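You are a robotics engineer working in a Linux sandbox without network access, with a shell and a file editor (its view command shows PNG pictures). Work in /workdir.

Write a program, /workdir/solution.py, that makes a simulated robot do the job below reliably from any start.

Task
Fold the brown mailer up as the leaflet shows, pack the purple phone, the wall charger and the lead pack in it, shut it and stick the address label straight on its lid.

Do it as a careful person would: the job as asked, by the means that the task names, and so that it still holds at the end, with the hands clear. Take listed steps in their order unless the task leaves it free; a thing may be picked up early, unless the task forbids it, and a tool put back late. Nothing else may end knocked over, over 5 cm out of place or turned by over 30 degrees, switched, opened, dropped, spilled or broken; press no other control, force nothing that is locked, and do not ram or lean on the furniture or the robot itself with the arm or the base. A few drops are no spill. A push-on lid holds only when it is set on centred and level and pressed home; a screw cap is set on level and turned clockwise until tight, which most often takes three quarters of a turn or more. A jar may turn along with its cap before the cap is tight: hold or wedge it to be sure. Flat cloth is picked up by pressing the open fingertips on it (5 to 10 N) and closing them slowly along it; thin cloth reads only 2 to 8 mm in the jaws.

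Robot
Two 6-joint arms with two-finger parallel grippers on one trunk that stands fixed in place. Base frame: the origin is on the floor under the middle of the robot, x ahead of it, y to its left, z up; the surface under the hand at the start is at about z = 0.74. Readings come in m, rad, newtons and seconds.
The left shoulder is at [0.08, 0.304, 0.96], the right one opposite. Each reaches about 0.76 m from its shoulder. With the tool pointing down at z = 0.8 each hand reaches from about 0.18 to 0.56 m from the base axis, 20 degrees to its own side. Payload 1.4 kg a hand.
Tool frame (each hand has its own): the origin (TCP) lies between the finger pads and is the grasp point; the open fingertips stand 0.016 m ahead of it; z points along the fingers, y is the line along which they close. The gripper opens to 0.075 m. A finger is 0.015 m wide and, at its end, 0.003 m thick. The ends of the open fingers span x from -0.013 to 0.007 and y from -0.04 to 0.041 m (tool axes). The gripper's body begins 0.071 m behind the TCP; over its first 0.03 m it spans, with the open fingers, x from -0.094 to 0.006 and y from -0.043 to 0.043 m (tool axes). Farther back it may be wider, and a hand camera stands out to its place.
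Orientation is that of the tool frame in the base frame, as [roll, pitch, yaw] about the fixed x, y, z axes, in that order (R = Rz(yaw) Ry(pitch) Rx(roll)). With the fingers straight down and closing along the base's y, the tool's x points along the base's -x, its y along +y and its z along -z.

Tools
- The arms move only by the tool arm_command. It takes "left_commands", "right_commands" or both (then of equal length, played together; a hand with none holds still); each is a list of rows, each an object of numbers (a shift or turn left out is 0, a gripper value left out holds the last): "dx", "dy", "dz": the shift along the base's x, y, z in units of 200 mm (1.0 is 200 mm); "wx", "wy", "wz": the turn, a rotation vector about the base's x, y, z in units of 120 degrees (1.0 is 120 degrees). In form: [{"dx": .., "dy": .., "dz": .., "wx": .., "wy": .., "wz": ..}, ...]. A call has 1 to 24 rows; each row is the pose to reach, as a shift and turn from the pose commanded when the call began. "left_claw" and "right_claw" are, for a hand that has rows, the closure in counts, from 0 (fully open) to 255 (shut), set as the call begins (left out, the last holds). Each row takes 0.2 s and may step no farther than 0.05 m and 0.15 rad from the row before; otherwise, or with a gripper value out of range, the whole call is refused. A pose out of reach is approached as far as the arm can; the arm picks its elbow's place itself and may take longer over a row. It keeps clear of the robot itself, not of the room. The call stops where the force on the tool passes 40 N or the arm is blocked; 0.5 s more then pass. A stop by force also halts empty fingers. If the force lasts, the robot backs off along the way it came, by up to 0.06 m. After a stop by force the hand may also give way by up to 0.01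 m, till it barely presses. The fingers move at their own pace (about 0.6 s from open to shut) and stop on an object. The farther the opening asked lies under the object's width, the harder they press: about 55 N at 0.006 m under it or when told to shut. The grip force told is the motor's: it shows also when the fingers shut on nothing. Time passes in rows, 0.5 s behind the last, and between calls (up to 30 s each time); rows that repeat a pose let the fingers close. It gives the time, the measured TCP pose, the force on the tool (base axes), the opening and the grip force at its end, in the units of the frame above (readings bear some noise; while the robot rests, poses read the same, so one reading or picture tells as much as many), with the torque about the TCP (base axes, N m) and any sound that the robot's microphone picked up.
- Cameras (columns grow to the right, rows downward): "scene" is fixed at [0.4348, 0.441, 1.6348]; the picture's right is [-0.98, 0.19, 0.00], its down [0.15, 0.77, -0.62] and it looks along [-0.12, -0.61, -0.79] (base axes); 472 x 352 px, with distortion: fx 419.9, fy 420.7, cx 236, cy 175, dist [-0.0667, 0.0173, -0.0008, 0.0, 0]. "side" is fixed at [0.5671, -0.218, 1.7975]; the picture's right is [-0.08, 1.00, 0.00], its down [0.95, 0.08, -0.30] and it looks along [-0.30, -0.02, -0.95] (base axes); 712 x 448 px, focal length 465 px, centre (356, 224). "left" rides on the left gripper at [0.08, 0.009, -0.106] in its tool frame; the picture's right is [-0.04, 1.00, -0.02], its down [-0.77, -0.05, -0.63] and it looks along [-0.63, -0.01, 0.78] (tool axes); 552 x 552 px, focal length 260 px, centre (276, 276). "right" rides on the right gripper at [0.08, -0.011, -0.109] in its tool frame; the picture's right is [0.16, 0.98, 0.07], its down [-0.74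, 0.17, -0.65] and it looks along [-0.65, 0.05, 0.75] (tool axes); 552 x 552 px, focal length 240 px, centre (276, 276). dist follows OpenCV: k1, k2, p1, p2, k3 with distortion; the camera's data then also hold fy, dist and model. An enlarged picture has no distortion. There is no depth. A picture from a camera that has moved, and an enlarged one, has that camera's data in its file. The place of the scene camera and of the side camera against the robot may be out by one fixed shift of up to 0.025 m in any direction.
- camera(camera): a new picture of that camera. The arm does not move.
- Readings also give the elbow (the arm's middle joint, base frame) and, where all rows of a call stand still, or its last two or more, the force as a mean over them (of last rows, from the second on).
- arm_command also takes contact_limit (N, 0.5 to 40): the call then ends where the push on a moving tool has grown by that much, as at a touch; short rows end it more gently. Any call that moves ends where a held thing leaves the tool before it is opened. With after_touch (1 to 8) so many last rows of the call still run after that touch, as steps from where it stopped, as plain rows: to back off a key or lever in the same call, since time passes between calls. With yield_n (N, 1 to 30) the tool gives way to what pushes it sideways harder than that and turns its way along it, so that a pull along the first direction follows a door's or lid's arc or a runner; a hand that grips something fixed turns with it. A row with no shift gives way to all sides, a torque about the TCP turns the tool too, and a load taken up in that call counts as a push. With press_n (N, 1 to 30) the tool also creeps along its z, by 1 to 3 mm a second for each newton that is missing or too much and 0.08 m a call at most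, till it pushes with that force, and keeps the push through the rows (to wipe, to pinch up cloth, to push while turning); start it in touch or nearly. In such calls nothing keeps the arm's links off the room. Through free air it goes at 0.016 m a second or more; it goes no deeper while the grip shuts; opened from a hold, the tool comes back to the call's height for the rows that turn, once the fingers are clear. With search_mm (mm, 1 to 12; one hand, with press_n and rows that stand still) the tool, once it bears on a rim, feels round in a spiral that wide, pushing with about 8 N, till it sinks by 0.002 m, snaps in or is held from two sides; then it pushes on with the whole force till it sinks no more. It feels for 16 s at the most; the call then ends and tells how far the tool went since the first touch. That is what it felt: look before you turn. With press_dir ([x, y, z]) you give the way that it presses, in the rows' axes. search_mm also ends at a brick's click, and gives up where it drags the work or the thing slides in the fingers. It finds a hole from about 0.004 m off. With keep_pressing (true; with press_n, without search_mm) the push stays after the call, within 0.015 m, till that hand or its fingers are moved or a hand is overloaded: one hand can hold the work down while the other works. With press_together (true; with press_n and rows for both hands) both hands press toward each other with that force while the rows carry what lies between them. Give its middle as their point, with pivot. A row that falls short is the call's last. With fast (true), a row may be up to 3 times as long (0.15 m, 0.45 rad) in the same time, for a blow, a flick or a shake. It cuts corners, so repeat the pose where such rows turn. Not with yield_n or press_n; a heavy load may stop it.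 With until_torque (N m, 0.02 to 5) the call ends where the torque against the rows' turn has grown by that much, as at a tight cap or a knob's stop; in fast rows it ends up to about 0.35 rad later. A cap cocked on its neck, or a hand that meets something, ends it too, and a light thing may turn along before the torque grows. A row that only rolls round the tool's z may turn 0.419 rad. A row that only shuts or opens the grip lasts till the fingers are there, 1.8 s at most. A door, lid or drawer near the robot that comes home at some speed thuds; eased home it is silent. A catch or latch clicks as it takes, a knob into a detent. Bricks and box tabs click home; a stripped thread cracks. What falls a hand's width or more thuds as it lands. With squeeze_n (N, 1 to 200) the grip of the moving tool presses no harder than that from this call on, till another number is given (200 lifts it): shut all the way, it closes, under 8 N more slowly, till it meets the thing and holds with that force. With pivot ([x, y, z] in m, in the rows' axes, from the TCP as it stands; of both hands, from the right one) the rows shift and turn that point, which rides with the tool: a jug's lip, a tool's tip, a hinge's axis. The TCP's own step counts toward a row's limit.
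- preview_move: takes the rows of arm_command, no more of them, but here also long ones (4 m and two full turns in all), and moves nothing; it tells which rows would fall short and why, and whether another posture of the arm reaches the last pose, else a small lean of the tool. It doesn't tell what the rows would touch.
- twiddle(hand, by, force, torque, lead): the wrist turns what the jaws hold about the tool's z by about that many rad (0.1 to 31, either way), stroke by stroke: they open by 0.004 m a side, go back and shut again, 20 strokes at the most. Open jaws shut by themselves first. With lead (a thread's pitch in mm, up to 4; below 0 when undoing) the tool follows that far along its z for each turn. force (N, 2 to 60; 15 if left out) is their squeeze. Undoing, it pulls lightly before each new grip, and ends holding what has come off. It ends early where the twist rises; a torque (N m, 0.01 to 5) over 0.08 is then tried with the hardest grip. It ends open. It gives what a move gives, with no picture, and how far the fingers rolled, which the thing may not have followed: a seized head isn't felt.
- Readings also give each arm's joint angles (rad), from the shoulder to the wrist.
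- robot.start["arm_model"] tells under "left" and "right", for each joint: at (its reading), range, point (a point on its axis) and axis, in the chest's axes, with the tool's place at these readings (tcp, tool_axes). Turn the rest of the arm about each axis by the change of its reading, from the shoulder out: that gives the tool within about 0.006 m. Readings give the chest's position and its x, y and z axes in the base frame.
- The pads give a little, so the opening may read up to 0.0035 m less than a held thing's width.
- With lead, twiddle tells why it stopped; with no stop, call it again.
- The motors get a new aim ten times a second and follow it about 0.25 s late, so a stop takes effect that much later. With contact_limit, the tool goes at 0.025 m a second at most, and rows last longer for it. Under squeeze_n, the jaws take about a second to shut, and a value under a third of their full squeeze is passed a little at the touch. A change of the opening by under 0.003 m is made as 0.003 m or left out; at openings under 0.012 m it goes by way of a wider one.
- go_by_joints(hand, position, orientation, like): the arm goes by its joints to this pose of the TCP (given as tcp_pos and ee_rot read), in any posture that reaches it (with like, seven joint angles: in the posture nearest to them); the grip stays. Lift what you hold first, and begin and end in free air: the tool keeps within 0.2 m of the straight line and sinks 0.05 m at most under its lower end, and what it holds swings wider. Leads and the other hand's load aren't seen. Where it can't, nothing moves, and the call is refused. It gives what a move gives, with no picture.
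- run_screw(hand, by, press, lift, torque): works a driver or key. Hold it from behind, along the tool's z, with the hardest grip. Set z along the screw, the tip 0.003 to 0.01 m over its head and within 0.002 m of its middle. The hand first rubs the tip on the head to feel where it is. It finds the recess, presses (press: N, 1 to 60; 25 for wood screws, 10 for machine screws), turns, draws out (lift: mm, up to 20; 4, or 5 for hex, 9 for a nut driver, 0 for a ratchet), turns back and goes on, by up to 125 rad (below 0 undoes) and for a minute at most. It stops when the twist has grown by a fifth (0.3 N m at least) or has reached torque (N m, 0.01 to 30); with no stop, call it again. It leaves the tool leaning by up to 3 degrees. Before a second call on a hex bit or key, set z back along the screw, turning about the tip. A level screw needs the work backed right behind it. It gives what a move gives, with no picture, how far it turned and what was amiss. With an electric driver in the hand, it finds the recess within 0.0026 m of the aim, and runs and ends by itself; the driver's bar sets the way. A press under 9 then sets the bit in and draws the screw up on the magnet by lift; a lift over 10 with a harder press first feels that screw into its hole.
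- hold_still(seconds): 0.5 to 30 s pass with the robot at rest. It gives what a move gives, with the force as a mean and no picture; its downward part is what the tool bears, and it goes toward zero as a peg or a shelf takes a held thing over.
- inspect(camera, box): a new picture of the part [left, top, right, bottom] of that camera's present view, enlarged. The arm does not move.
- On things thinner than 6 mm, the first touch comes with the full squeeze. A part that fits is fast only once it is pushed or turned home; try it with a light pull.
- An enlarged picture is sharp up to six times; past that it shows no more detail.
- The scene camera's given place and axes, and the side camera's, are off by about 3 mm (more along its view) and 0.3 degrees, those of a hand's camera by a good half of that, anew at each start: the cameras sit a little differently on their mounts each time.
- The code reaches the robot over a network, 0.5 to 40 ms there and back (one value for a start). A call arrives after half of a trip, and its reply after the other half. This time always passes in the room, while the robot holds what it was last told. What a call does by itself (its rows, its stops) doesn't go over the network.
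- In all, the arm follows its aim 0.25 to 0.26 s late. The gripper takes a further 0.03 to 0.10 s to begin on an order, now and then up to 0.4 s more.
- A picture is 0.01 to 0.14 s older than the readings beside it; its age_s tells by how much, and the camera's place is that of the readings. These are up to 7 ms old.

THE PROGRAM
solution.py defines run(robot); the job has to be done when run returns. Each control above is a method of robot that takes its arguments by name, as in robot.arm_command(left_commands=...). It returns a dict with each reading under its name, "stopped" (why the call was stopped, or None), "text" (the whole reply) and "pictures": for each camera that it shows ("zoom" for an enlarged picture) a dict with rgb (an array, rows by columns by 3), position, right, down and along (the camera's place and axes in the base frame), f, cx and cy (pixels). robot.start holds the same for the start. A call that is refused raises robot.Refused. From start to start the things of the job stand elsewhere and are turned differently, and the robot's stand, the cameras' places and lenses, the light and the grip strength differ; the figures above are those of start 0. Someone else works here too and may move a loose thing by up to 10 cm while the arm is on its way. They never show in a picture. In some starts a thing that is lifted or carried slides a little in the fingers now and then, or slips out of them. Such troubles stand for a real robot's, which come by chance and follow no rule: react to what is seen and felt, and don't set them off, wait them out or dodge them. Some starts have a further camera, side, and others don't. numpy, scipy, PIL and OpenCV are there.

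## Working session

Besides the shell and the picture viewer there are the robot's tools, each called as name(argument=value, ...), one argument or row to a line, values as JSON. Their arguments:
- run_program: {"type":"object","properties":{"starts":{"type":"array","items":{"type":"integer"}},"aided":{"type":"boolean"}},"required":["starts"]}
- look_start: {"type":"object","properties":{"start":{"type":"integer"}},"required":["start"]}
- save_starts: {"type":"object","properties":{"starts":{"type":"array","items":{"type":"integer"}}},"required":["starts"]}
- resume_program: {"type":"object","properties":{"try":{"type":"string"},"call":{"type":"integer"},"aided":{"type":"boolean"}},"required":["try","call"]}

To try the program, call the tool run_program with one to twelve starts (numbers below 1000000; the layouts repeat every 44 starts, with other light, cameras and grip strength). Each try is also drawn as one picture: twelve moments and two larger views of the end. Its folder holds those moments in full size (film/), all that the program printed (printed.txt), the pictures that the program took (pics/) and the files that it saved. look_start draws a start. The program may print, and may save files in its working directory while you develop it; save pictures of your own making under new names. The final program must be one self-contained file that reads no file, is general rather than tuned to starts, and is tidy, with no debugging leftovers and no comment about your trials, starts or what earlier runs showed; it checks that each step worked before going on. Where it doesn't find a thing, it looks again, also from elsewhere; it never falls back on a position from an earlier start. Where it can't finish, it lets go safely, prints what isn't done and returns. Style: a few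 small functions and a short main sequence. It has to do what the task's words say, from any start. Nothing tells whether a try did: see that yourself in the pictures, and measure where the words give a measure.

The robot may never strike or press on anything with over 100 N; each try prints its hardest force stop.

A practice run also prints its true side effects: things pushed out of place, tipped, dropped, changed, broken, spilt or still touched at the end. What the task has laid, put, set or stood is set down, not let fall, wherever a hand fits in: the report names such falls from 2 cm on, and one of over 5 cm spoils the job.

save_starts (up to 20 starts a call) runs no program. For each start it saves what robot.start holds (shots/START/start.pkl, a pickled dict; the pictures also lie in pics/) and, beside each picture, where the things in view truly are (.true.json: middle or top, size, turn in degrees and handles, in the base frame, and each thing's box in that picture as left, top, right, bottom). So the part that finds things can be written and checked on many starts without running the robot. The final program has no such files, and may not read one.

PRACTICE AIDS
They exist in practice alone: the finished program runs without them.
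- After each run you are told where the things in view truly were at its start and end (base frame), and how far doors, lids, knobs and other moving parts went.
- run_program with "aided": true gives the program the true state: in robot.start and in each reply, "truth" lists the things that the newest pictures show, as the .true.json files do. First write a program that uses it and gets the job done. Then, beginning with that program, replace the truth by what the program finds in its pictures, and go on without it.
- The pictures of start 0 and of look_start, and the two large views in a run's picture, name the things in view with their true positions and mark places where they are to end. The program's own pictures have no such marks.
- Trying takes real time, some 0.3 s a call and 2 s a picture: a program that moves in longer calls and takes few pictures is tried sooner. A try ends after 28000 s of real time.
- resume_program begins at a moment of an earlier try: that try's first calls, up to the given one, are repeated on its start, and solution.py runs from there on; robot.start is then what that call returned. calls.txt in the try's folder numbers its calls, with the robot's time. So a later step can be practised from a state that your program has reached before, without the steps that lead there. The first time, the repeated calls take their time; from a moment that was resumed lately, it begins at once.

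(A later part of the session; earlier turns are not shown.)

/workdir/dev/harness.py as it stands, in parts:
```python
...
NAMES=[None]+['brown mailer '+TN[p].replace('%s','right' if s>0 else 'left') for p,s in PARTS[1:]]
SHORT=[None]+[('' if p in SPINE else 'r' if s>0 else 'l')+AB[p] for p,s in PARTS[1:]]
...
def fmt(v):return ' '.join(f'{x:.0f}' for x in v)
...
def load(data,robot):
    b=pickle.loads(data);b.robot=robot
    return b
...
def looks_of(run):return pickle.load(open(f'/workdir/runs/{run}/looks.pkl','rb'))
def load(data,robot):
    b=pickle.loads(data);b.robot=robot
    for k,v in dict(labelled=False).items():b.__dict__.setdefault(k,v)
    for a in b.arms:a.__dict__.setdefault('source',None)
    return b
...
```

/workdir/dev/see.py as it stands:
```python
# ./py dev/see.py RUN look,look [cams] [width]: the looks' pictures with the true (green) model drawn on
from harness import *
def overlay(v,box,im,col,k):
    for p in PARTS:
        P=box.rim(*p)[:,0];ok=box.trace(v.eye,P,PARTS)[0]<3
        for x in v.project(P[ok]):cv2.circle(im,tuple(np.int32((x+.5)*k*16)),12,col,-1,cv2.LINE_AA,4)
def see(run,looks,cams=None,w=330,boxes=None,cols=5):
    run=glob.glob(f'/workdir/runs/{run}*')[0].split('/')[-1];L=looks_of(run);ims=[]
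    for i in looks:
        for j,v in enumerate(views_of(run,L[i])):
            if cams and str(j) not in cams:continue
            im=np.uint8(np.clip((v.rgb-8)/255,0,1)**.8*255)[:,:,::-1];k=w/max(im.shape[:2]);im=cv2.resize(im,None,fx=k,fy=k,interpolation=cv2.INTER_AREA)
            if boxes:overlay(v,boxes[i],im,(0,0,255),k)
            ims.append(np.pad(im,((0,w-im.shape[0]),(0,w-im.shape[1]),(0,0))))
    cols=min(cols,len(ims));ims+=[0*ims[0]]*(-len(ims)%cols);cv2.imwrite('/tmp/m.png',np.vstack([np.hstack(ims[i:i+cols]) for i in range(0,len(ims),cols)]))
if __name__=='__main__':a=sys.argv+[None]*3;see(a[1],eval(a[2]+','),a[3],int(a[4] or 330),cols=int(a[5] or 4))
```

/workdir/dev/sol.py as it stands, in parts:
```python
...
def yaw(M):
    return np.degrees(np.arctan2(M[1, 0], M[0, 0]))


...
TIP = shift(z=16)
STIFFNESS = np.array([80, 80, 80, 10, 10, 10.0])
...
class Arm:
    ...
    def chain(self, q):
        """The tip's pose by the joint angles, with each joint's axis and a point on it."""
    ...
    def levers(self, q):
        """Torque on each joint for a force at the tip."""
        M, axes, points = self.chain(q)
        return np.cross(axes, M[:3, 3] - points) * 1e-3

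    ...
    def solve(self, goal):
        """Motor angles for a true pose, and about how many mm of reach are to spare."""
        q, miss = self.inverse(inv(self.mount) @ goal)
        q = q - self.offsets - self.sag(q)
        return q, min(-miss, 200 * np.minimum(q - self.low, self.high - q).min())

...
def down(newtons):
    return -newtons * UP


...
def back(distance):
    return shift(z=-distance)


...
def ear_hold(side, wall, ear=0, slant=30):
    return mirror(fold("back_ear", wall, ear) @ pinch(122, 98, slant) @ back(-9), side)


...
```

```bash
cd /workdir; ./last 70 275 334 095; echo; ./last 71 300 332 095
```

```text
#276 fold_ear9 LOOK32 [381 -0 -90] : e-0 -0 0 lo+4 li-11 q0.78 ~
#278 raise_side5 [378 -6 -91 t6] ro=3 |r g1/59 f-1 0 1 p61 -55 45
#279 raise_side6 |l g0/45 f1 0 0 p-203 -7 -1
#280 raise_side7 [371 -7 -91] lo=8 lt=7 li=6 |r g1/59 f-9 4 -23 p58 -58 45
#281 raise_side8 [371 -6 -91] lo=49 |l g0/45 f-1 0 0 p-160 3 87
#282 raise_side9 lbe=89 lo=89 |l g66/0 f0 0 1 p-119 1 93
#283 raise_side10 [372 -5 -91] F=92 lbe=97 lt=52 li=21 |r g1/59 f-5 2 -19 p59 -51 45|l g66/0 f-1 0 -2 p-85 1 72
#287 raise_side13 LOOK33 [372 -5 -91] : e-1 0 1 lbe-15 lw-6 lt-13 li+16 q0.70 ~
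#288 steer5 [386 24 -94] li=18 |l g66/0 f1 1 -4 p-84 1 75|r g1/59 f-1 1 -3 p56 -53 47
#292 steer8 LOOK34 [386 24 -94] : e-1 -0 0 lfe-4 lbe-13 lt-14 li+16 q0.81 ~
#293 hold_back_4 |r g1/60 f-1 0 -1 p56 -53 48
#294 hold_back_4 [386 23 -94] F=88 ro=-0 |r g30/0 f0 0 0 p54 -54 48
#295 hold_back_4 |r g30/0 f0 -1 0 p92 -49 81
NEAR 297 hold_back/take_back_3 6
#297 take_back_3 go [385 23 -94] |r g50/0 f-1 0 0 p155 84 61
#301 take_back_3 LOOK35 [385 23 -94] : e-1 1 1 lfe-4 lbe-13 lt-14 li+15 q0.80 ~
#302 take_back_4 |r g50/0 f1 0 1 p116 68 30
#303 take_back_5 [387 23 -94] li=21 |r g1/60 f0 0 1 p115 70 31
#304 hold_back_9 [372 29 -100] lbe=90 lt=55 li=18 |r g1/59 f-2 3 -7 p117 64 30
#308 hold_back_10 LOOK36 [372 29 -100] : e-1 0 0 lfe-8 lbe-5 lt-17 li+19 q0.63 ~B85
#309 hold_back_9 [369 29 -103] rbe=-2 lw=-3 |r g1/59 f-3 2 -7 p116 58 31
#313 hold_back_10 LOOK37 [369 29 -103] : e-1 0 0 lfe-9 lbe-6 lt-23 li+23 q0.68 ~B90
#314 roll_in6 [369 30 -103] lt=73 li=41 |l g50/0 f0 0 -3 p-71 3 48
#315 roll_in6 [368 30 -103] li=60 |l g35/0 f0 2 -4 p-75 3 38
#316 roll_in6 lt=77 li=77 |l g29/1 f0 2 -4 p-79 4 26
#317 roll_in6 li=92 |l g16/0 f0 -2 2 p-86 5 24
#318 roll_in6 [367 31 -103] lt=71 li=109 |l g7/2 f0 -2 2 p-89 4 25
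#319 roll_in7 |l g7/2 f0 0 0 p-89 3 25
#320 roll_in7 li=92 |l g30/0 f0 -1 1 p-89 5 25
#321 roll_in7 |l g30/0 f0 0 0 p-89 5 25
#322 roll_in8 lo=52 lt=43 li=58 |l g30/0 f0 -1 1 p-88 3 89
#326 roll_in9 LOOK38 [367 31 -103] : e-0 1 1 lfe-8 lbe-5 lt-11 li+8 q0.77 ~B91
#327 roll_in12 li=62 |l g0/45 f0 1 -1 p-88 0 74
#328 roll_in13 lo=50 lt=49 li=68 |l g0/45 f0 2 -9 p-90 -7 62
#329 roll_in14 [366 31 -103] lt=43 li=59 |l g0/46 f0 -1 1 p-89 2 89
#330 roll_in12 li=62 |l g0/46 f0 1 -2 p-90 0 74
#331 roll_in13 lt=49 li=69 |l g0/46 f0 2 -16 p-91 -9 61
#332 roll_in14 [365 31 -102] lfe=85 lo=47 lt=43 li=59 |l g0/46 f0 1 -1 p-91 0 88
TROUBLE in fold_left_side 332 Trouble: the left side wall did not click in
#333 let_go4 |l g0/45 f0 0 0 p-92 0 88
#334 let_go4 |l g30/0 f0 0 -1 p-89 0 88

#303 take_back_3 LOOK37 [385 -8 -86] : e-1 1 0 lfe+12 lt-11 li+12 q0.85 ~
#304 take_back_4 |r g50/0 f0 1 1 p113 68 34
#305 take_back_5 [384 -7 -86] |r g1/56 f0 0 0 p114 70 33
#306 hold_back_9 [373 -3 -92] rbe=-6 lbe=90 rw=-3 lt=56 |r g1/56 f-1 3 -6 p114 63 35
#310 hold_back_10 LOOK38 [373 -3 -92] : e0 1 0 lfe+12 lbe+7 lt-15 li+16 q0.72 ~B87
#311 roll_in6 [371 -4 -91] lt=99 |l g50/0 f0 0 -2 p-74 1 43
#312 roll_in6 [372 -3 -91] lt=104 li=32 |l g35/0 f0 1 -3 p-75 3 36
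#313 roll_in6 [374 -3 -92] li=42 |l g29/2 f1 5 -10 p-80 4 34
 ! stopped in row 4 (left hand): the held thing left the tool
#315 roll_in6 [378 -4 -92] lt=81 li=84 |l g17/1 f0 0 -3 p-85 4 36
 ! stopped in row 4 (left hand): the held thing left the tool
#317 roll_in6 lt=73 li=104 |l g8/4 f1 1 -4 p-88 5 36
#318 roll_in7 |l g8/3 f0 0 0 p-89 5 36
#319 roll_in7 [379 -4 -92] li=78 |l g30/0 f0 0 -1 p-86 6 39
#320 roll_in7 |l g30/0 f0 0 0 p-85 6 39
#321 roll_in8 [378 -5 -91] lbe=86 lo=52 lt=56 li=56 |l g30/0 f0 -1 1 p-91 -3 89
#325 roll_in9 LOOK39 [378 -5 -91] : e-0 1 0 lfe-8 lbe+8 lt-15 li+15 q0.78 ~B88
#326 roll_in12 [378 -4 -91] |l g0/44 f0 1 -1 p-89 -4 70
#327 roll_in13 |l g0/43 f0 1 -8 p-91 -7 63
#328 roll_in14 [377 -5 -90] lfe=84 lo=48 |l g0/43 f0 0 0 p-88 1 91
#329 roll_in12 |l g0/43 f0 1 -1 p-89 -1 71
#330 roll_in13 lt=59 li=59 |l g0/43 f0 1 -14 p-93 -6 62
#331 roll_in14 [376 -5 -90] rbe=-3 |l g0/44 f0 -1 2 p-89 4 87
TROUBLE in fold_left_side 331 Trouble: the left side wall did not click in
#332 let_go4 |l g0/43 f0 0 1 p-89 4 88
```

```bash
cd /workdir && ./last 62 385 427 095; echo; ./last 62 466 482 095; echo; ./last 75 340 366 095
```

```text
#390 take_back_3 LOOK51 [369 -7 -85] : e3 -1 -1 lt-9 li+11 q0.81 ~rt4
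#391 take_back_4 |r g50/0 f0 0 1 p117 71 34
#392 take_back_5 [368 -6 -85] rw=-3 |r g1/52 f0 0 0 p119 73 33
#393 hold_back_9 [354 -2 -92] rbe=-6 lbe=90 lt=55 |r g1/53 f-2 4 -6 p118 65 35
#397 hold_back_10 LOOK52 [354 -2 -92] : e4 -1 -1 lfe-8 lbe+7 lt-13 li+14 q0.73 ~B86 L-2
#398 hold_back_9 [352 -3 -94] rbe=-1 |r g1/53 f-3 2 -7 p117 58 35
#402 hold_back_10 LOOK53 [352 -3 -94] : e4 -1 -1 lfe-9 lbe+6 rt+5 lt-14 li+15 q0.77 ~B92 L-2 ri-6
#403 hold_back_9 rw=-0 |r g1/52 f-2 0 -6 p118 57 35
#407 hold_back_10 LOOK54 [352 -3 -94] : e4 -1 -1 lfe-9 lbe+6 rt+6 lt-16 li+17 q0.75 ~B92 L-3 ri-7
#408 roll_in6 lt=85 li=34 |l g50/0 f0 1 -2 p-71 5 44
#409 roll_in6 [352 -4 -94] lt=102 |l g35/1 f-1 2 -4 p-74 6 36
#410 roll_in6 li=50 |l g30/0 f-1 1 -2 p-77 8 24
#411 roll_in6 [352 -5 -94] lt=89 li=78 |l g17/3 f-1 -2 1 p-82 8 24
 ! stopped in row 3 (left hand): the held thing left the tool
#413 roll_in6 [352 -6 -94] lt=82 li=98 |l g7/1 f-1 -1 2 p-87 7 24
#414 roll_in7 |l g7/1 f0 1 -1 p-87 7 24
#415 roll_in7 |l g30/0 f0 0 -1 p-86 6 25
#416 roll_in7 |l g30/0 f0 0 1 p-85 6 25
#417 roll_in8 |l g30/0 f0 -1 2 p-92 8 89
#421 roll_in9 LOOK55 [352 -6 -94] : e3 -1 -1 lfe-5 lbe+6 rt+8 lt+5 q0.80 ~B92 L-2 ri-7
#422 roll_in12 |l g0/40 f0 1 -1 p-88 4 71
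 ! heard: click, click
#423 roll_in13 lt=88 li=91 |l g0/41 f0 1 -9 p-91 2 65
#424 roll_in14 |l g0/40 f0 0 -1 p-87 7 93
#425 fold_left_8 |r g1/54 f-1 0 -1 p117 56 36
#426 fold_left_8 [352 -5 -94] |r g30/0 f1 0 1 p118 57 35
#427 fold_left_8 |r g30/0 f0 -1 1 p160 57 61
== #427 fold_left_side t581 [352 -5 -94] 

#466 fold_ear9 LOOK60 [374 2 -84] : e4 -2 -1 q0.81 ~rt7 ri-7
#468 raise_side5 [375 7 -83 t6] |l g2/53 f3 0 -2 p-61 -52 38
#469 raise_side6 [377 8 -83 t6] ro=4 |r g0/40 f2 -1 1 p200 -13 2
#470 raise_side7 [375 8 -83 t6] ro=11 rt=6 ri=6 |l g2/53 f5 2 -19 p-58 -56 37
#471 raise_side8 ro=46 |r g0/40 f0 0 -1 p163 -6 80
#472 raise_side9 [375 7 -83 t6] ro=89 |r g66/0 f1 -1 1 p122 -9 85
#473 raise_side10 [376 7 -83] F=91 rbe=90 rt=59 ri=13 |l g2/53 f4 0 -17 p-58 -49 45|r g66/0 f0 1 -3 p89 -9 73
#477 raise_side13 LOOK61 [376 7 -83] : e3 -1 -1 rt-21 ri+21 q0.81 ~
#478 roll_in6 rt=103 ri=16 |r g50/0 f0 1 -3 p73 -4 42
#479 roll_in6 ri=32 |r g35/0 f0 2 -3 p75 -1 35
#480 roll_in6 ri=43 |r g29/2 f-1 7 -11 p80 3 33
 ! stopped in row 3 (left hand): the force on the tool passed its limit at 40 N (the readings are from after the stop); the commanded
#481 roll_in6 [377 8 -82] rt=94 ri=71 |r g17/1 f0 0 0 p87 3 35
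TROUBLE in fold_right_side 481 Trouble: stopped in row 3 (left hand): the force on the tool passed its limit at 40 N (the readings are from after the stop)
#482 let_go4 |l g2/53 f1 0 -1 p-57 -48 45

#342 hold_back_10 LOOK39 [360 0 -91] : e-1 1 -0 lt-9 li+7 q0.74 ~B85
#343 hold_back_9 [357 0 -93] rbe=0 |r g1/60 f-3 2 -8 p116 56 34
#347 hold_back_10 LOOK40 [357 0 -93] : e0 1 0 lt-8 li+8 q0.75 ~B91
#348 roll_in6 [356 1 -92] lt=72 li=47 |l g50/1 f0 1 -4 p-71 2 44
#349 roll_in6 li=66 |l g35/0 f0 2 -4 p-75 3 37
#350 roll_in6 li=83 |l g29/0 f0 1 -3 p-80 5 24
#351 roll_in6 [355 1 -92] li=100 |l g17/0 f0 -1 1 p-87 8 23
#352 roll_in6 [354 2 -92] li=109 |l g7/3 f0 -1 2 p-89 7 24
#353 roll_in7 |l g7/2 f0 0 0 p-89 6 23
#354 roll_in7 li=94 |l g30/0 f0 0 -1 p-88 7 24
#355 roll_in7 |l g30/0 f0 0 0 p-87 7 24
#356 roll_in8 [353 2 -92] lt=57 li=61 |l g30/0 f0 0 0 p-88 5 88
#360 roll_in9 LOOK41 [353 2 -92] : e0 1 1 lfe-4 lt+20 li-22 q0.75 ~B92
#361 roll_in12 |l g0/46 f0 1 -2 p-89 -2 71
#362 roll_in13 li=57 |l g0/46 f0 2 -10 p-89 -5 66
#363 roll_in14 |l g0/46 f0 0 0 p-89 -1 89
#364 roll_in12 li=61 |l g0/46 f0 1 -1 p-88 -2 71
 ! reach: row 5 (row 5: the arm would meet the robot's body; short by 0.017 m and 0.052 rad)
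#365 roll_in13 lt=60 li=56 |l g0/46 f0 0 0 p-90 -6 65
TROUBLE in fold_left_side 365 Trouble: a pose was out of reach
#366 let_go4 lt=67 li=49 |l g0/46 f0 0 1 p-89 -6 64
 ! reach: row 1 (row 1: the arm would meet the robot's body; short by 0.003 m and 0.017 rad)
```

```bash
cd /workdir && cat > dev/ang.py <<'E'
# ./py dev/ang.py RUN from to names : true angles (fresh only) at the looks
from harness import *
run=glob.glob(f'/workdir/runs/{sys.argv[1]}*')[0].split('/')[-1];names=sys.argv[4].split(',')
for i,l in enumerate(looks_of(run)):
    if l['kind']=='track' and int(sys.argv[2])<=l['call']<=int(sys.argv[3]):
        print(i,l['call'],l['where'].split('/')[-1],' '.join(f"{n}={l['truth'].get(NAMES[SHORT.index(n)],{}).get('now')}{'' if NAMES[SHORT.index(n)] in l['fresh'] else '?'}" for n in names))
E
for a in "70 200 345" "71 280 345" "75 320 375" "62 370 480"; do set -- $a; echo start $1; ./py dev/ang.py 095_start$1 $2 $3 F,B,lfe,lbe,lo,lt,li,ro,rt,ri; done; grep -h "roll_in6" runs/08[2-9]*/log.txt runs/09[01]*/log.txt | sed -E 's,^(#[0-9]+) [a-z_]*/roll_in6,\1,; s/\[[^]]*\]//' | cut -c1-80 | head -70
```

```text
start 70
23 207 crease_fro24 F=85.9 B=-0.0 lfe=-3.6 lbe=1.0? lo=0.1 lt=0.1? li=0.0? ro=0.1 rt=0.1 ri=0.0
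24 212 hold7 F=85.9 B=-0.0 lfe=-3.6 lbe=1.0? lo=0.1 lt=0.1? li=0.0? ro=0.1 rt=0.1 ri=0.0
25 220 hold14 F=86.5 B=-0.0 lfe=-3.6 lbe=1.0? lo=0.2 lt=0.1 li=0.0? ro=0.1 rt=0.1 ri=0.0
26 233 lift_back_15 F=85.8? B=85.7 lfe=-3.6 lbe=1.5 lo=0.2 lt=0.1 li=-0.0 ro=0.7? rt=1.2? ri=1.3
27 240 raise_back11 F=85.8? B=86.8 lfe=-3.6 lbe=-13.4 lo=0.6 lt=0.1 li=-0.0 ro=0.7? rt=1.2? ri=1.1
28 247 raise_back14 F=85.8? B=82.1 lfe=-3.6 lbe=-10.8 lo=0.4 lt=0.1 li=-0.0 ro=0.7? rt=1.2? ri=1.1
29 252 hold7 F=85.5 B=82.1? lfe=-3.6? lbe=-10.8 lo=0.4 lt=0.1 li=-0.0 ro=0.2 rt=1.1 ri=1.1
30 260 hold14 F=86.9 B=82.1? lfe=-3.6? lbe=-10.8 lo=0.4 lt=0.1 li=-0.0 ro=0.2 rt=1.0 ri=1.1?
31 268 fold_ear9 F=86.7 B=68.8? lfe=-3.6 lbe=82.2 lo=0.4 lt=0.1 li=-0.0 ro=0.2 rt=1.0 ri=1.1?
32 276 fold_ear9 F=86.7 B=68.8? lfe=87.8 lbe=82.2 lo=0.4 lt=0.1 li=-0.0 ro=0.2 rt=1.0 ri=1.1?
33 287 raise_side13 F=91.9 B=68.8? lfe=90.0 lbe=97.2 lo=90.4 lt=52.0 li=21.3 ro=0.7 rt=1.0 ri=1.1?
34 292 steer8 F=91.7 B=68.8? lfe=90.0 lbe=97.4 lo=90.4 lt=52.6 li=18.2 ro=0.7 rt=1.0 ri=1.1?
35 301 take_back_3 F=88.0? B=69.2? lfe=90.0 lbe=97.4 lo=90.4 lt=52.6 li=18.1 ro=-0.0? rt=0.9 ri=1.0
36 308 hold_back_10 F=88.0? B=69.2? lfe=90.0 lbe=90.0 lo=90.4 lt=54.7 li=17.8 ro=0.1 rt=0.9 ri=1.0?
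37 313 hold_back_10 F=88.0? B=69.2? lfe=89.9 lbe=89.8 lo=90.3 lt=54.8 li=17.8 ro=0.1 rt=0.9 ri=1.0?
38 326 roll_in9 F=88.0? B=69.2? lfe=88.0 lbe=88.8 lo=51.7 lt=43.2 li=57.6 ro=0.1 rt=0.9 ri=1.0?
39 344 take_stock6 F=86.1? B=82.2? lfe=85.1 lbe=82.2 lo=46.9 lt=43.3 li=58.5 ro=0.0? rt=0.9? ri=1.0
start 71
35 283 fold_ear9 F=86.1 B=67.8? lfe=88.3 lbe=83.1 lo=0.2 lt=0.1 li=0.0 ro=0.6 rt=1.1 ri=1.1?
36 294 raise_side13 F=91.9 B=67.8? lfe=90.0 lbe=96.7 lo=90.1 lt=52.0 li=18.7 ro=0.7 rt=1.2 ri=1.1?
37 303 take_back_3 F=86.5? B=67.8? lfe=89.4 lbe=92.8 lo=88.6 lt=52.2 li=21.3 ro=0.4? rt=1.2 ri=1.0
38 310 hold_back_10 F=86.5? B=67.8? lfe=89.5 lbe=89.5 lo=89.8 lt=55.6 li=22.1 ro=0.3 rt=1.2 ri=1.0?
39 325 roll_in9 F=86.1? B=67.8? lfe=87.8 lbe=85.8 lo=51.5 lt=56.1 li=55.9 ro=0.4 rt=1.1 ri=1.0?
start 75
37 326 raise_side13 F=91.9 B=68.4? lfe=90.0 lbe=97.2 lo=90.4 lt=51.5 li=21.4 ro=0.7 rt=1.3 ri=1.5?
38 335 take_back_3 F=86.2? B=68.4? lfe=89.5 lbe=95.5 lo=89.7 lt=51.3 li=23.7 ro=0.6? rt=1.3 ri=1.3
39 342 hold_back_10 F=86.2? B=68.4? lfe=89.8 lbe=89.8 lo=90.3 lt=54.9 li=27.4 ro=0.6 rt=1.3 ri=1.3?
40 347 hold_back_10 F=86.2? B=68.4? lfe=89.7 lbe=89.7 lo=90.2 lt=56.7 li=26.0 ro=0.6 rt=1.3 ri=1.3?
41 360 roll_in9 F=86.2? B=68.4? lfe=89.4 lbe=89.5 lo=89.4 lt=57.1 li=61.7 ro=0.6 rt=1.2 ri=1.3?
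start 62
49 370 fold_ear9 F=85.5 B=68.0? lfe=88.0 lbe=82.7 lo=0.3 lt=0.1 li=0.0 ro=0.6 rt=1.2 ri=1.2?
50 381 raise_side13 F=91.9 B=68.0? lfe=90.0 lbe=97.0 lo=90.4 lt=50.4 li=24.3 ro=0.7 rt=1.3 ri=1.4?
51 390 take_back_3 F=85.9 B=68.0? lfe=89.6 lbe=96.3 lo=90.1 lt=50.4 li=24.9 ro=0.7? rt=1.3? ri=1.3
52 397 hold_back_10 F=85.9? B=68.0? lfe=90.0 lbe=90.0 lo=90.4 lt=55.1 li=26.5 ro=0.6 rt=1.3 ri=1.3?
53 402 hold_back_10 F=85.9? B=68.0? lfe=89.9 lbe=89.9 lo=90.3 lt=55.7 li=25.9 ro=0.6 rt=1.3 ri=1.3?
54 407 hold_back_10 F=85.9? B=68.0? lfe=89.8 lbe=89.8 lo=90.3 lt=56.2 li=25.8 ro=0.6 rt=1.3 ri=1.3?
55 421 roll_in9 F=85.8? B=68.0? lfe=89.5 lbe=89.5 lo=89.6 lt=82.2 li=97.1 ro=0.6 rt=1.2 ri=1.3?
56 434 hold7 F=85.8? B=68.0? lfe=89.5 lbe=89.5 lo=89.6 lt=88.5 li=90.8 ro=0.6 rt=1.2 ri=1.3
57 442 hold14 F=87.3 B=68.0? lfe=89.5 lbe=89.5 lo=89.6 lt=89.9 li=90.4 ro=0.5 rt=1.2 ri=1.2
58 450 lean_lid_b6 F=87.3 B=86.6 lfe=89.5 lbe=89.5 lo=89.6 lt=89.9 li=90.4 ro=0.5? rt=1.2? ri=1.2?
59 458 fold_ear9 F=88.4 B=87.5? lfe=89.5 lbe=89.5 lo=89.6 lt=89.9 li=90.3 ro=0.5 rt=1.2? ri=1.2?
60 466 fold_ear9 F=88.4 B=87.5? lfe=89.5 lbe=89.5 lo=89.6 lt=89.8 li=90.3 ro=0.5 rt=1.2? ri=1.2?
61 477 raise_side13 F=91.2 B=87.5? lfe=89.5 lbe=89.5? lo=89.5 lt=89.8 li=90.0 ro=90.0 rt=59.5 ri=13.1
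#371  F=89 lt=91 |l g50/0 f-1 0 -2 p-70 -6 42
#373  rbe=-5 lt=104 li=39 |l g32/0 f0 2 -4 p-78 -4 33
#375  li=58 |l g20/4 f0 5 -7 p-84 0 27
#378  lfe=92 lt=74 li=102 |l g12/6 f0 2 -4 p-90 5 25
#381 lt=83 li=97 |l g10/2 f0 0 -3 p-91 1 11
#383 |l g10/1 f0 0 -7 p-89 0 9
#454 rt=104 |r g50/0 f0 0 -1 p70 -3 43
#456  ri=35 |r g32/1 f0 2 -4 p75 0 36
#458  ri=59 |r g19/3 f-1 7 -10 p82 2 35
#460  rfe=94 rt=86 ri=82 |r g15/10 f0 0 0 p85 4 35
#454 rbe=90 rt=104 |r g50/0 f0 1 -1 p69 -2 42
#456 ri=34 |r g35/0 f1 1 -2 p72 -1 35
#458  ri=51 |r g28/1 f0 1 -2 p78 1 25
#460  rfe=91 rt=86 ri=82 |r g17/5 f0 0 -1 p83 5 23
#463  ri=95 |r g7/1 f0 -1 1 p87 3 24
#338  F=86 lt=92 |l g50/0 f-1 0 -1 p-72 5 44
#339  lt=103 li=34 |l g35/0 f-1 0 -2 p-74 5 35
#340 li=51 |l g29/1 f0 1 -3 p-78 7 24
#342 lt=85 li=84 |l g17/3 f0 -1 0 p-84 7 24
#344  li=96 |l g8/1 f0 -1 2 p-89 7 25
#409  rt=104 |r g50/0 f0 2 -3 p72 -5 43
#410 ri=33 |r g35/1 f-1 4 -7 p77 -3 37
#411  rt=94 ri=65 |r g29/0 f-1 1 -4 p85 -1 23
#413 rt=81 ri=89 |r g17/2 f0 -1 0 p89 0 24
#415 rt=85 ri=95 |r g8/1 f0 -2 2 p93 0 24
#398  lt=94 |l g50/0 f-1 1 -3 p-72 -1 42
#399  lt=102 li=36 |l g35/1 f-1 3 -5 p-77 0 34
#400  li=51 |l g29/1 f-1 2 -3 p-80 0 23
#402 lt=86 li=84 |l g17/1 f0 -1 1 p-87 1 24
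#403 lt=83 li=97 |l g7/1 f0 -1 2 p-91 1 24
#467 rfe=90 rt=104 |r g50/0 f1 0 0 p69 -2 42
#468  ri=31 |r g36/1 f0 1 -3 p72 -1 35
#469 ri=44 |r g28/3 f-1 3 -8 p78 2 34
#471 ri=61 |r g17/7 f-1 3 -7 p82 2 36
#473  rt=88 ri=93 |r g7/3 f0 0 -1 p86 4 34
#330  F=87 lt=95 |l g50/0 f-1 -1 0 p-72 -2 42
#331  lt=104 li=31 |l g35/0 f0 1 -3 p-75 -2 36
#332 li=49 |l g29/1 f0 1 -2 p-80 0 24
#334 lt=83 li=86 |l g16/4 f0 -3 4 p-88 1 24
#336  li=98 |l g7/1 f0 -2 2 p-91 -1 24
#400 rt=103 |r g50/0 f1 1 -2 p66 -5 43
#401 ri=31 |r g35/1 f0 1 -3 p71 -3 36
#402 ri=50 |r g29/1 f0 2 -6 p76 0 25
#404  rt=80 ri=90 |r g17/0 f0 0 -2 p83 1 25
#405  rt=86 ri=94 |r g8/1 f0 -1 1 p85 0 25
```

```bash
cd /workdir && for s in 70 75 71; do echo $s; ./last $s 366 520 095 | grep -E "raise_side(7|8|9|10) |roll_in(6|8) |hold_back_10" | sed -E 's/\[[^]]*\]//; s/\|r[^|]*//' | cut -c1-90 | head -26; done
```

```text
70
#369 raise_side7  
#370 raise_side8 |l g0/45 f0 1 -1 p-155 8 89
#371 raise_side9 |l g66/0 f-1 0 0 p-114 5 94
#372 raise_side10 F=92 lfe=89 |l g66/0 f-1 1 -1 p-87 -2 65
#396 hold_back_10 LOOK50  : e-1 1 0 lfe-19 lbe-11 lo+71 lt-8 li+21 q0.58 ~B90
#397 roll_in6  lfe=84 lt=62 li=55 |l g50/1 f3 5 -12 p-86 2 55
#398 roll_in6 lo=28 lt=72 |l g36/3 f5 4 -11 p-105 3 43
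#399 roll_in6 lbe=83 lo=24 lt=104 li=21 |l g30/10 f4 9 -16 p-107 3 39
#401 roll_in6  lfe=90 rbe=1 lbe=99 lo=13 lt=110 li=36 |l g17/0 f1 1 -2 p-96 9 37
#402 roll_in6 lfe=93 li=42 |l g9/0 f0 -1 -1 p-92 11 35
#406 roll_in8 lfe=88 lbe=87 lt=69 li=19 |l g30/0 f0 -1 2 p-95 0 89
#456 raise_side7  
#457 raise_side8  |l g0/46 f-1 1 -1 p-154 7 88
#458 raise_side9 |l g65/0 f-2 -1 2 p-113 4 92
#459 raise_side10 F=92 lt=83 li=28 |l g65/0 f0 1 -2 p-85 -4 65
#483 hold_back_10 LOOK63  : e-1 -0 0 lo+86 rt+5 lt-47 li+76 q0.57 ~B88
#484 roll_in6  lt=95 |l g50/1 f2 2 -8 p-81 6 53
#485 roll_in6  lbe=90 lo=11 lt=108 li=44 |l g35/0 f2 1 -4 p-89 1 31
#486 roll_in6  lfe=99 lbe=99 lt=115 li=50 |l g29/0 f0 1 -2 p-85 1 21
#487 roll_in6 |l g16/0 f0 -2 3 p-88 3 22
#488 roll_in6  lfe=90 lbe=90 lo=4 |l g7/1 f0 -2 3 p-91 3 24
#492 roll_in8  lbe=82 lo=24 li=19 |l g30/0 f0 0 0 p-88 2 89
75
#404 raise_side7  F=86 
#405 raise_side8 |l g0/46 f-1 0 0 p-160 6 86
#406 raise_side9 |l g66/0 f1 1 -2 p-121 5 93
#407 raise_side10  F=92 li=60 |l g66/0 f0 1 -2 p-89 -5 66
#426 hold_back_10 LOOK52  : e-0 1 0 lo+66 rt+5 lt-6 li+42 q0.70 ~B89
#427 roll_in6  lfe=82 rbe=-3 lo=35 lt=67 li=55 |l g50/2 f5 2 -6 p-104 -4 44
#428 roll_in6 lfe=96 lbe=96 lo=20 li=87 |l g35/0 f2 1 -4 p-91 -2 32
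#429 roll_in6 li=100 |l g29/0 f1 2 -3 p-85 -2 21
#430 roll_in6  |l g17/0 f0 0 0 p-87 -1 20
#431 roll_in6  lfe=90 lbe=91 lo=14 |l g8/0 f0 -1 1 p-92 -2 22
#435 roll_in8 lbe=85 lo=30 lt=44 li=59 |l g30/0 f0 -1 1 p-89 -2 87
#482 raise_side7  
#483 raise_side8 |l g0/46 f-2 -2 1 p-159 10 87
#484 raise_side9  |l g66/0 f-1 0 0 p-121 7 93
#485 raise_side10  F=92 lo=32 lt=45 li=63 |l g66/0 f0 1 -1 p-88 -2 67
#505 hold_back_10 LOOK64  : e0 1 -0 lo+68 rt+6 lt-8 li+39 q0.70 ~B87 ri-5
#506 roll_in6 lfe=80 lo=28 lt=59 li=66 |l g50/2 f4 3 -10 p-92 4 49
#507 roll_in6  lfe=95 lbe=95 lo=20 lt=64 li=88 |l g35/1 f2 2 -5 p-91 4 32
#508 roll_in6 lfe=98 lbe=98 lt=67 li=99 |l g29/0 f0 1 -2 p-84 5 22
#509 roll_in6 |l g17/0 f0 0 0 p-85 5 22
#510 roll_in6  lfe=92 lbe=92 lo=16 |l g8/0 f0 0 0 p-90 2 24
#514 roll_in8 lfe=88 lbe=83 lo=31 lt=44 li=59 |l g30/0 f0 -1 1 p-87 3 88
71
#371 raise_side7  F=85 ro=1 
#372 raise_side8 |l g0/43 f-1 0 0 p-161 4 87
#373 raise_side9 |l g66/0 f-1 0 0 p-121 2 94
#374 raise_side10  F=92 lfe=89 |l g66/0 f0 1 -1 p-87 -6 66
#394 hold_back_10 LOOK50  : e0 0 1 lfe+18 lbe+13 lo+64 lt-21 li+38 q0.69 ~B88
#395 roll_in6  lfe=82 lo=36 lt=76 li=45 |l g51/2 f4 4 -11 p-91 -2 50
#396 roll_in6  lfe=99 lbe=99 lo=20 lt=82 li=69 |l g36/1 f2 2 -6 p-92 0 33
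#397 roll_in6 li=83 |l g30/0 f0 1 -1 p-85 1 22
#398 roll_in6 |l g17/0 f0 0 1 p-87 0 21
#399 roll_in6  lfe=91 lbe=91 lo=11 |l g7/0 f0 0 0 p-90 -1 24
#403 roll_in8 |l g30/0 f0 -1 1 p-89 2 89
#451 raise_side7  F=86 
#452 raise_side8 |l g0/43 f0 0 -1 p-161 7 88
#453 raise_side9 |l g66/0 f0 0 0 p-121 5 94
#454 raise_side10  F=92 lo=28 lt=57 li=57 |l g66/0 f0 1 -2 p-86 -5 67
#473 hold_back_10 LOOK62  : e-0 1 -0 lfe+5 lo+85 rt+4 lt-22 li+35 q0.70 ~B88 ri-4
#474 roll_in6  lbe=90 lo=21 lt=71 li=69 |l g50/0 f2 2 -6 p-84 -4 42
#475 roll_in6 lfe=99 lbe=99 lt=78 li=77 |l g35/0 f0 1 -2 p-83 -3 32
#476 roll_in6 lo=17 lt=83 li=84 |l g29/0 f0 1 -2 p-83 -2 21
#477 roll_in6 |l g17/0 f0 -1 2 p-84 -1 20
#478 roll_in6 lfe=91 lbe=91 lo=11 |l g8/0 f0 -1 1 p-89 0 24
#482 roll_in8 |l g30/0 f0 -1 1 p-88 1 90
```

```bash
cd /workdir && ./py dev/see.py 095_start70 37,38 0123 480
```

```text
(no output)
```

View /tmp/m.png

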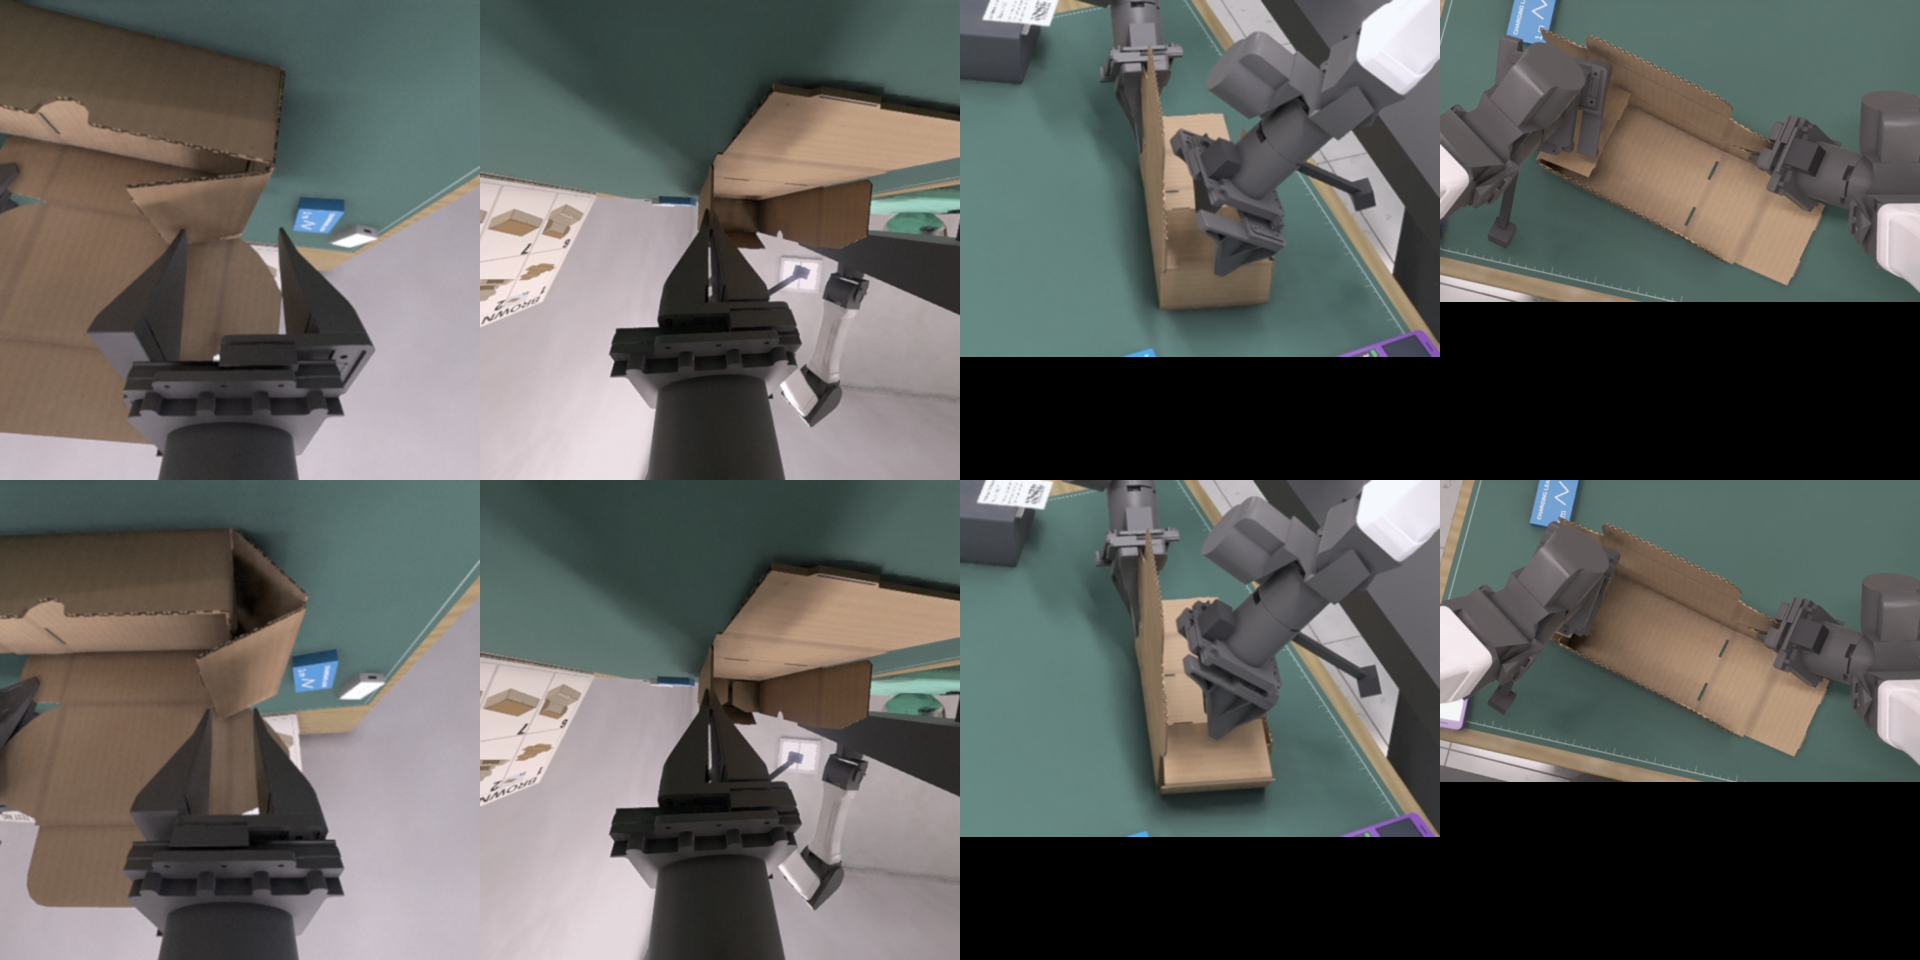

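```bash
cd /workdir
cat > /tmp/c.py <<'E'
from harness import *
np.set_printoptions(precision=2)
for st in (70,71,75,62):
  d=pickle.load(open(f'/workdir/runs/095_start{st}/state.pkl','rb'))
  for k,(name,c,W,tr,data) in d.items():
    if name=='raise_back_wall':
        b=pickle.loads(data);a=b.right;S=b.spots['left roll'];print(st,c,{n[:7]:fmt([*s[:2,3],yaw(s)]) for n,s in b.spots.items()})
        for P in(ear_hold(1,69,0,34)@back(50),ear_hold(1,69,0,34),ear_hold(1,90,0,34)):
            q,sp=a.solve(S@P);print(q,round(sp),a.levers(q)@down(5)/STIFFNESS)
        break
print(a.low,a.high)
E
./py /tmp/c.py; ./last 62 105 114 095
```

```text
70 243 {'front l': '370 0 -90', 'front c': '370 0 -95', 'back li': '370 0 -90', 'back cr': '380 -20 -85', 'handing': '380 -20 -85', 'left si': '380 0 -90', 'left ro': '380 20 -95', 'right s': '380 20 -90', 'packing': '380 0 -90', 'lid': '380 0 -90'}
[ 0.06  0.85  1.48  0.96  0.56 -1.26] 90 [ 0.    0.02  0.01 -0.02  0.07 -0.01]
[ 0.16  0.86  1.59  0.68  0.55 -1.07] 103 [ 0.    0.02  0.01 -0.01  0.07 -0.01]
[ 0.21  0.59  2.07  0.08  0.65 -1.04] 124 [ 0.    0.02  0.01  0.03  0.06 -0.  ]
71 250 {'front l': '330 0 -70', 'front c': '320 0 -90', 'back li': '320 0 -90', 'back cr': '350 0 -85', 'handing': '370 0 -85', 'left si': '390 0 -85', 'left ro': '390 0 -85', 'right s': '390 80 -85', 'packing': '370 40 -85', 'lid': '380 20 -85'}
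[ 0.05  1.21  0.79  1.58  0.62 -1.56] -9 [ 0.    0.03  0.01 -0.05  0.06 -0.01]
[ 0.14  1.14  1.02  1.29  0.58 -1.42] 32 [ 0.    0.03  0.01 -0.04  0.06 -0.01]
[ 0.15  0.77  1.68  0.61  0.6  -1.39] 114 [ 0.    0.02  0.01  0.    0.06 -0.  ]
75 282 {'front l': '330 0 -65', 'front c': '320 20 -85', 'back li': '320 20 -85', 'back cr': '350 0 -85', 'handing': '370 0 -85', 'left si': '380 0 -85', 'left ro': '380 0 -85', 'right s': '370 40 -70', 'packing': '380 20 -80', 'lid': '380 0 -85'}
[ 0.07  1.15  0.93  1.42  0.62 -1.57] 22 [ 0.    0.03  0.01 -0.04  0.06 -0.01]
[ 0.15  1.11  1.12  1.15  0.59 -1.42] 43 [ 0.    0.03  0.01 -0.03  0.06 -0.01]
[ 0.17  0.76  1.75  0.48  0.62 -1.39] 116 [0.   0.02 0.01 0.01 0.06 0.  ]
62 337 {'front l': '320 0 -60', 'front c': '310 0 -85', 'back li': '310 0 -85', 'back cr': '340 0 -85', 'handing': '360 0 -85', 'left si': '380 0 -85', 'left ro': '380 0 -85', 'right s': '380 0 -85', 'packing': '380 0 -85', 'lid': '380 0 -85'}
[ 0.09  1.1   1.01  1.39  0.59 -1.6 ] 30 [ 0.    0.03  0.01 -0.04  0.06 -0.01]
[ 0.18  1.05  1.19  1.12  0.56 -1.45] 52 [ 0.    0.03  0.01 -0.02  0.06 -0.01]
[ 0.19  0.72  1.78  0.47  0.58 -1.42] 110 [0.   0.02 0.01 0.01 0.06 0.  ]
[-2.58 -1.54  0.03 -1.54  0.03 -2.06] [3.02 2.06 3.05 1.54 3.11 2.06]
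#106 ITEM14 phone 0.53 e5 -2 -0
#107 carry8 |r g75/0 f0 1 -1 p-217 208 4
#108 carry11 |r g48/13 f0 0 0 p-217 209 4
#109 carry13 |r g48/12 f0 0 1 p-217 206 32
#112 carry17 |r g48/10 f1 3 -7 p285 56 7
 ! reach: row 1 (row 1: the arm can't take that pose from this posture; short by 0.0 m and 0.052 rad)
#113 carry19 |r g62/0 f0 0 0 p285 56 8
TROUBLE in raise_front_wall 113 Trouble: a pose was out of reach
#114 let_go4 |l g20/0 f0 0 0 p-555 28 246
```

```bash
cd /workdir && grep -h -B1 -A1 "would meet" runs/011_start8/printed.txt runs/021_start4/printed.txt runs/031_start8/printed.txt | cut -c1-420 | head -12; grep -h "left the tool" runs/0[2-6]*/printed.txt runs/0[2-6]*/log.txt | sort | uniq | awk '{print length, $0}' | sort -n | tail -1; cat > /tmp/c.py <<'E'
from harness import *
np.set_printoptions(precision=3)
d=pickle.load(open(f'/workdir/runs/095_start62/state.pkl','rb'))
for k,(name,c,W,tr,data) in d.items():
    if c==113:b=pickle.loads(data);a=b.right;print(a.q,a.pose,b.items,a.low,a.high,a.chain(a.q)[0]-a.tcp@TIP)
E
./py /tmp/c.py
```

```text
    raise RuntimeError([l for l in self.reply["text"].split("\n") if "out of reach" in l])
RuntimeError: ["right hand out of reach, approached as far as the arm can: row 4 (row 4: the arm would meet the robot's body; short by 0.014 m and 0.0 rad)"]
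--
    raise RuntimeError([l for l in self.reply["text"].split("\n") if "out of reach" in l])
RuntimeError: ["right hand out of reach, approached as far as the arm can: row 6 (row 6: the arm would meet the robot's body; short by 0.005 m and 0.017 rad)"]
--
    raise RuntimeError([l for l in self.reply["text"].split("\n") if "out of reach" in l])
RuntimeError: ["left hand out of reach, approached as far as the arm can: row 8 (row 8: the arm would meet the robot's body; short by 0.008 m and 0.035 rad)"]
190 #22 close g14/11: M[407, -7, 743] -111 t0 F=48.8 |r [55.2 -91.1 28.9] f[0.4 -2.1 -5.5] stopped in row 2 (right hand): the held thing left the tool; the commanded pose is now the measured one
[-0.524  0.334  2.552 -0.387  1.213 -0.458] [[  -0.779   -0.025    0.627  374.608]
 [  -0.017    1.       0.019 -436.011]
 [  -0.627    0.004   -0.779  757.355]
 [   0.       0.       0.       1.   ]] {'lead pack': array([[ -0.788,  -0.616,   0.   , 529.462],
       [  0.616,  -0.788,   0.   , 208.57 ],
       [  0.   ,   0.   ,   1.   , 756.814],
       [  0.   ,   0.   ,   0.   ,   1.   ]]), 'charger': array([[  1.   ,  -0.017,   0.   , 195.989],
       [  0.017,   1.   ,   0.   , 232.754],
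       [  0.   ,   0.   ,   1.   , 756.814],
       [  0.   ,   0.   ,   0.   ,   1.   ]])} [-2.583 -1.536  0.035 -1.536  0.035 -2.059] [3.019 2.059 3.054 1.536 3.107 2.059] [[-0.     0.    -0.    -0.204]
 [ 0.     0.     0.     0.174]
 [ 0.     0.    -0.    -0.009]
 [ 0.     0.     0.     0.   ]]
```

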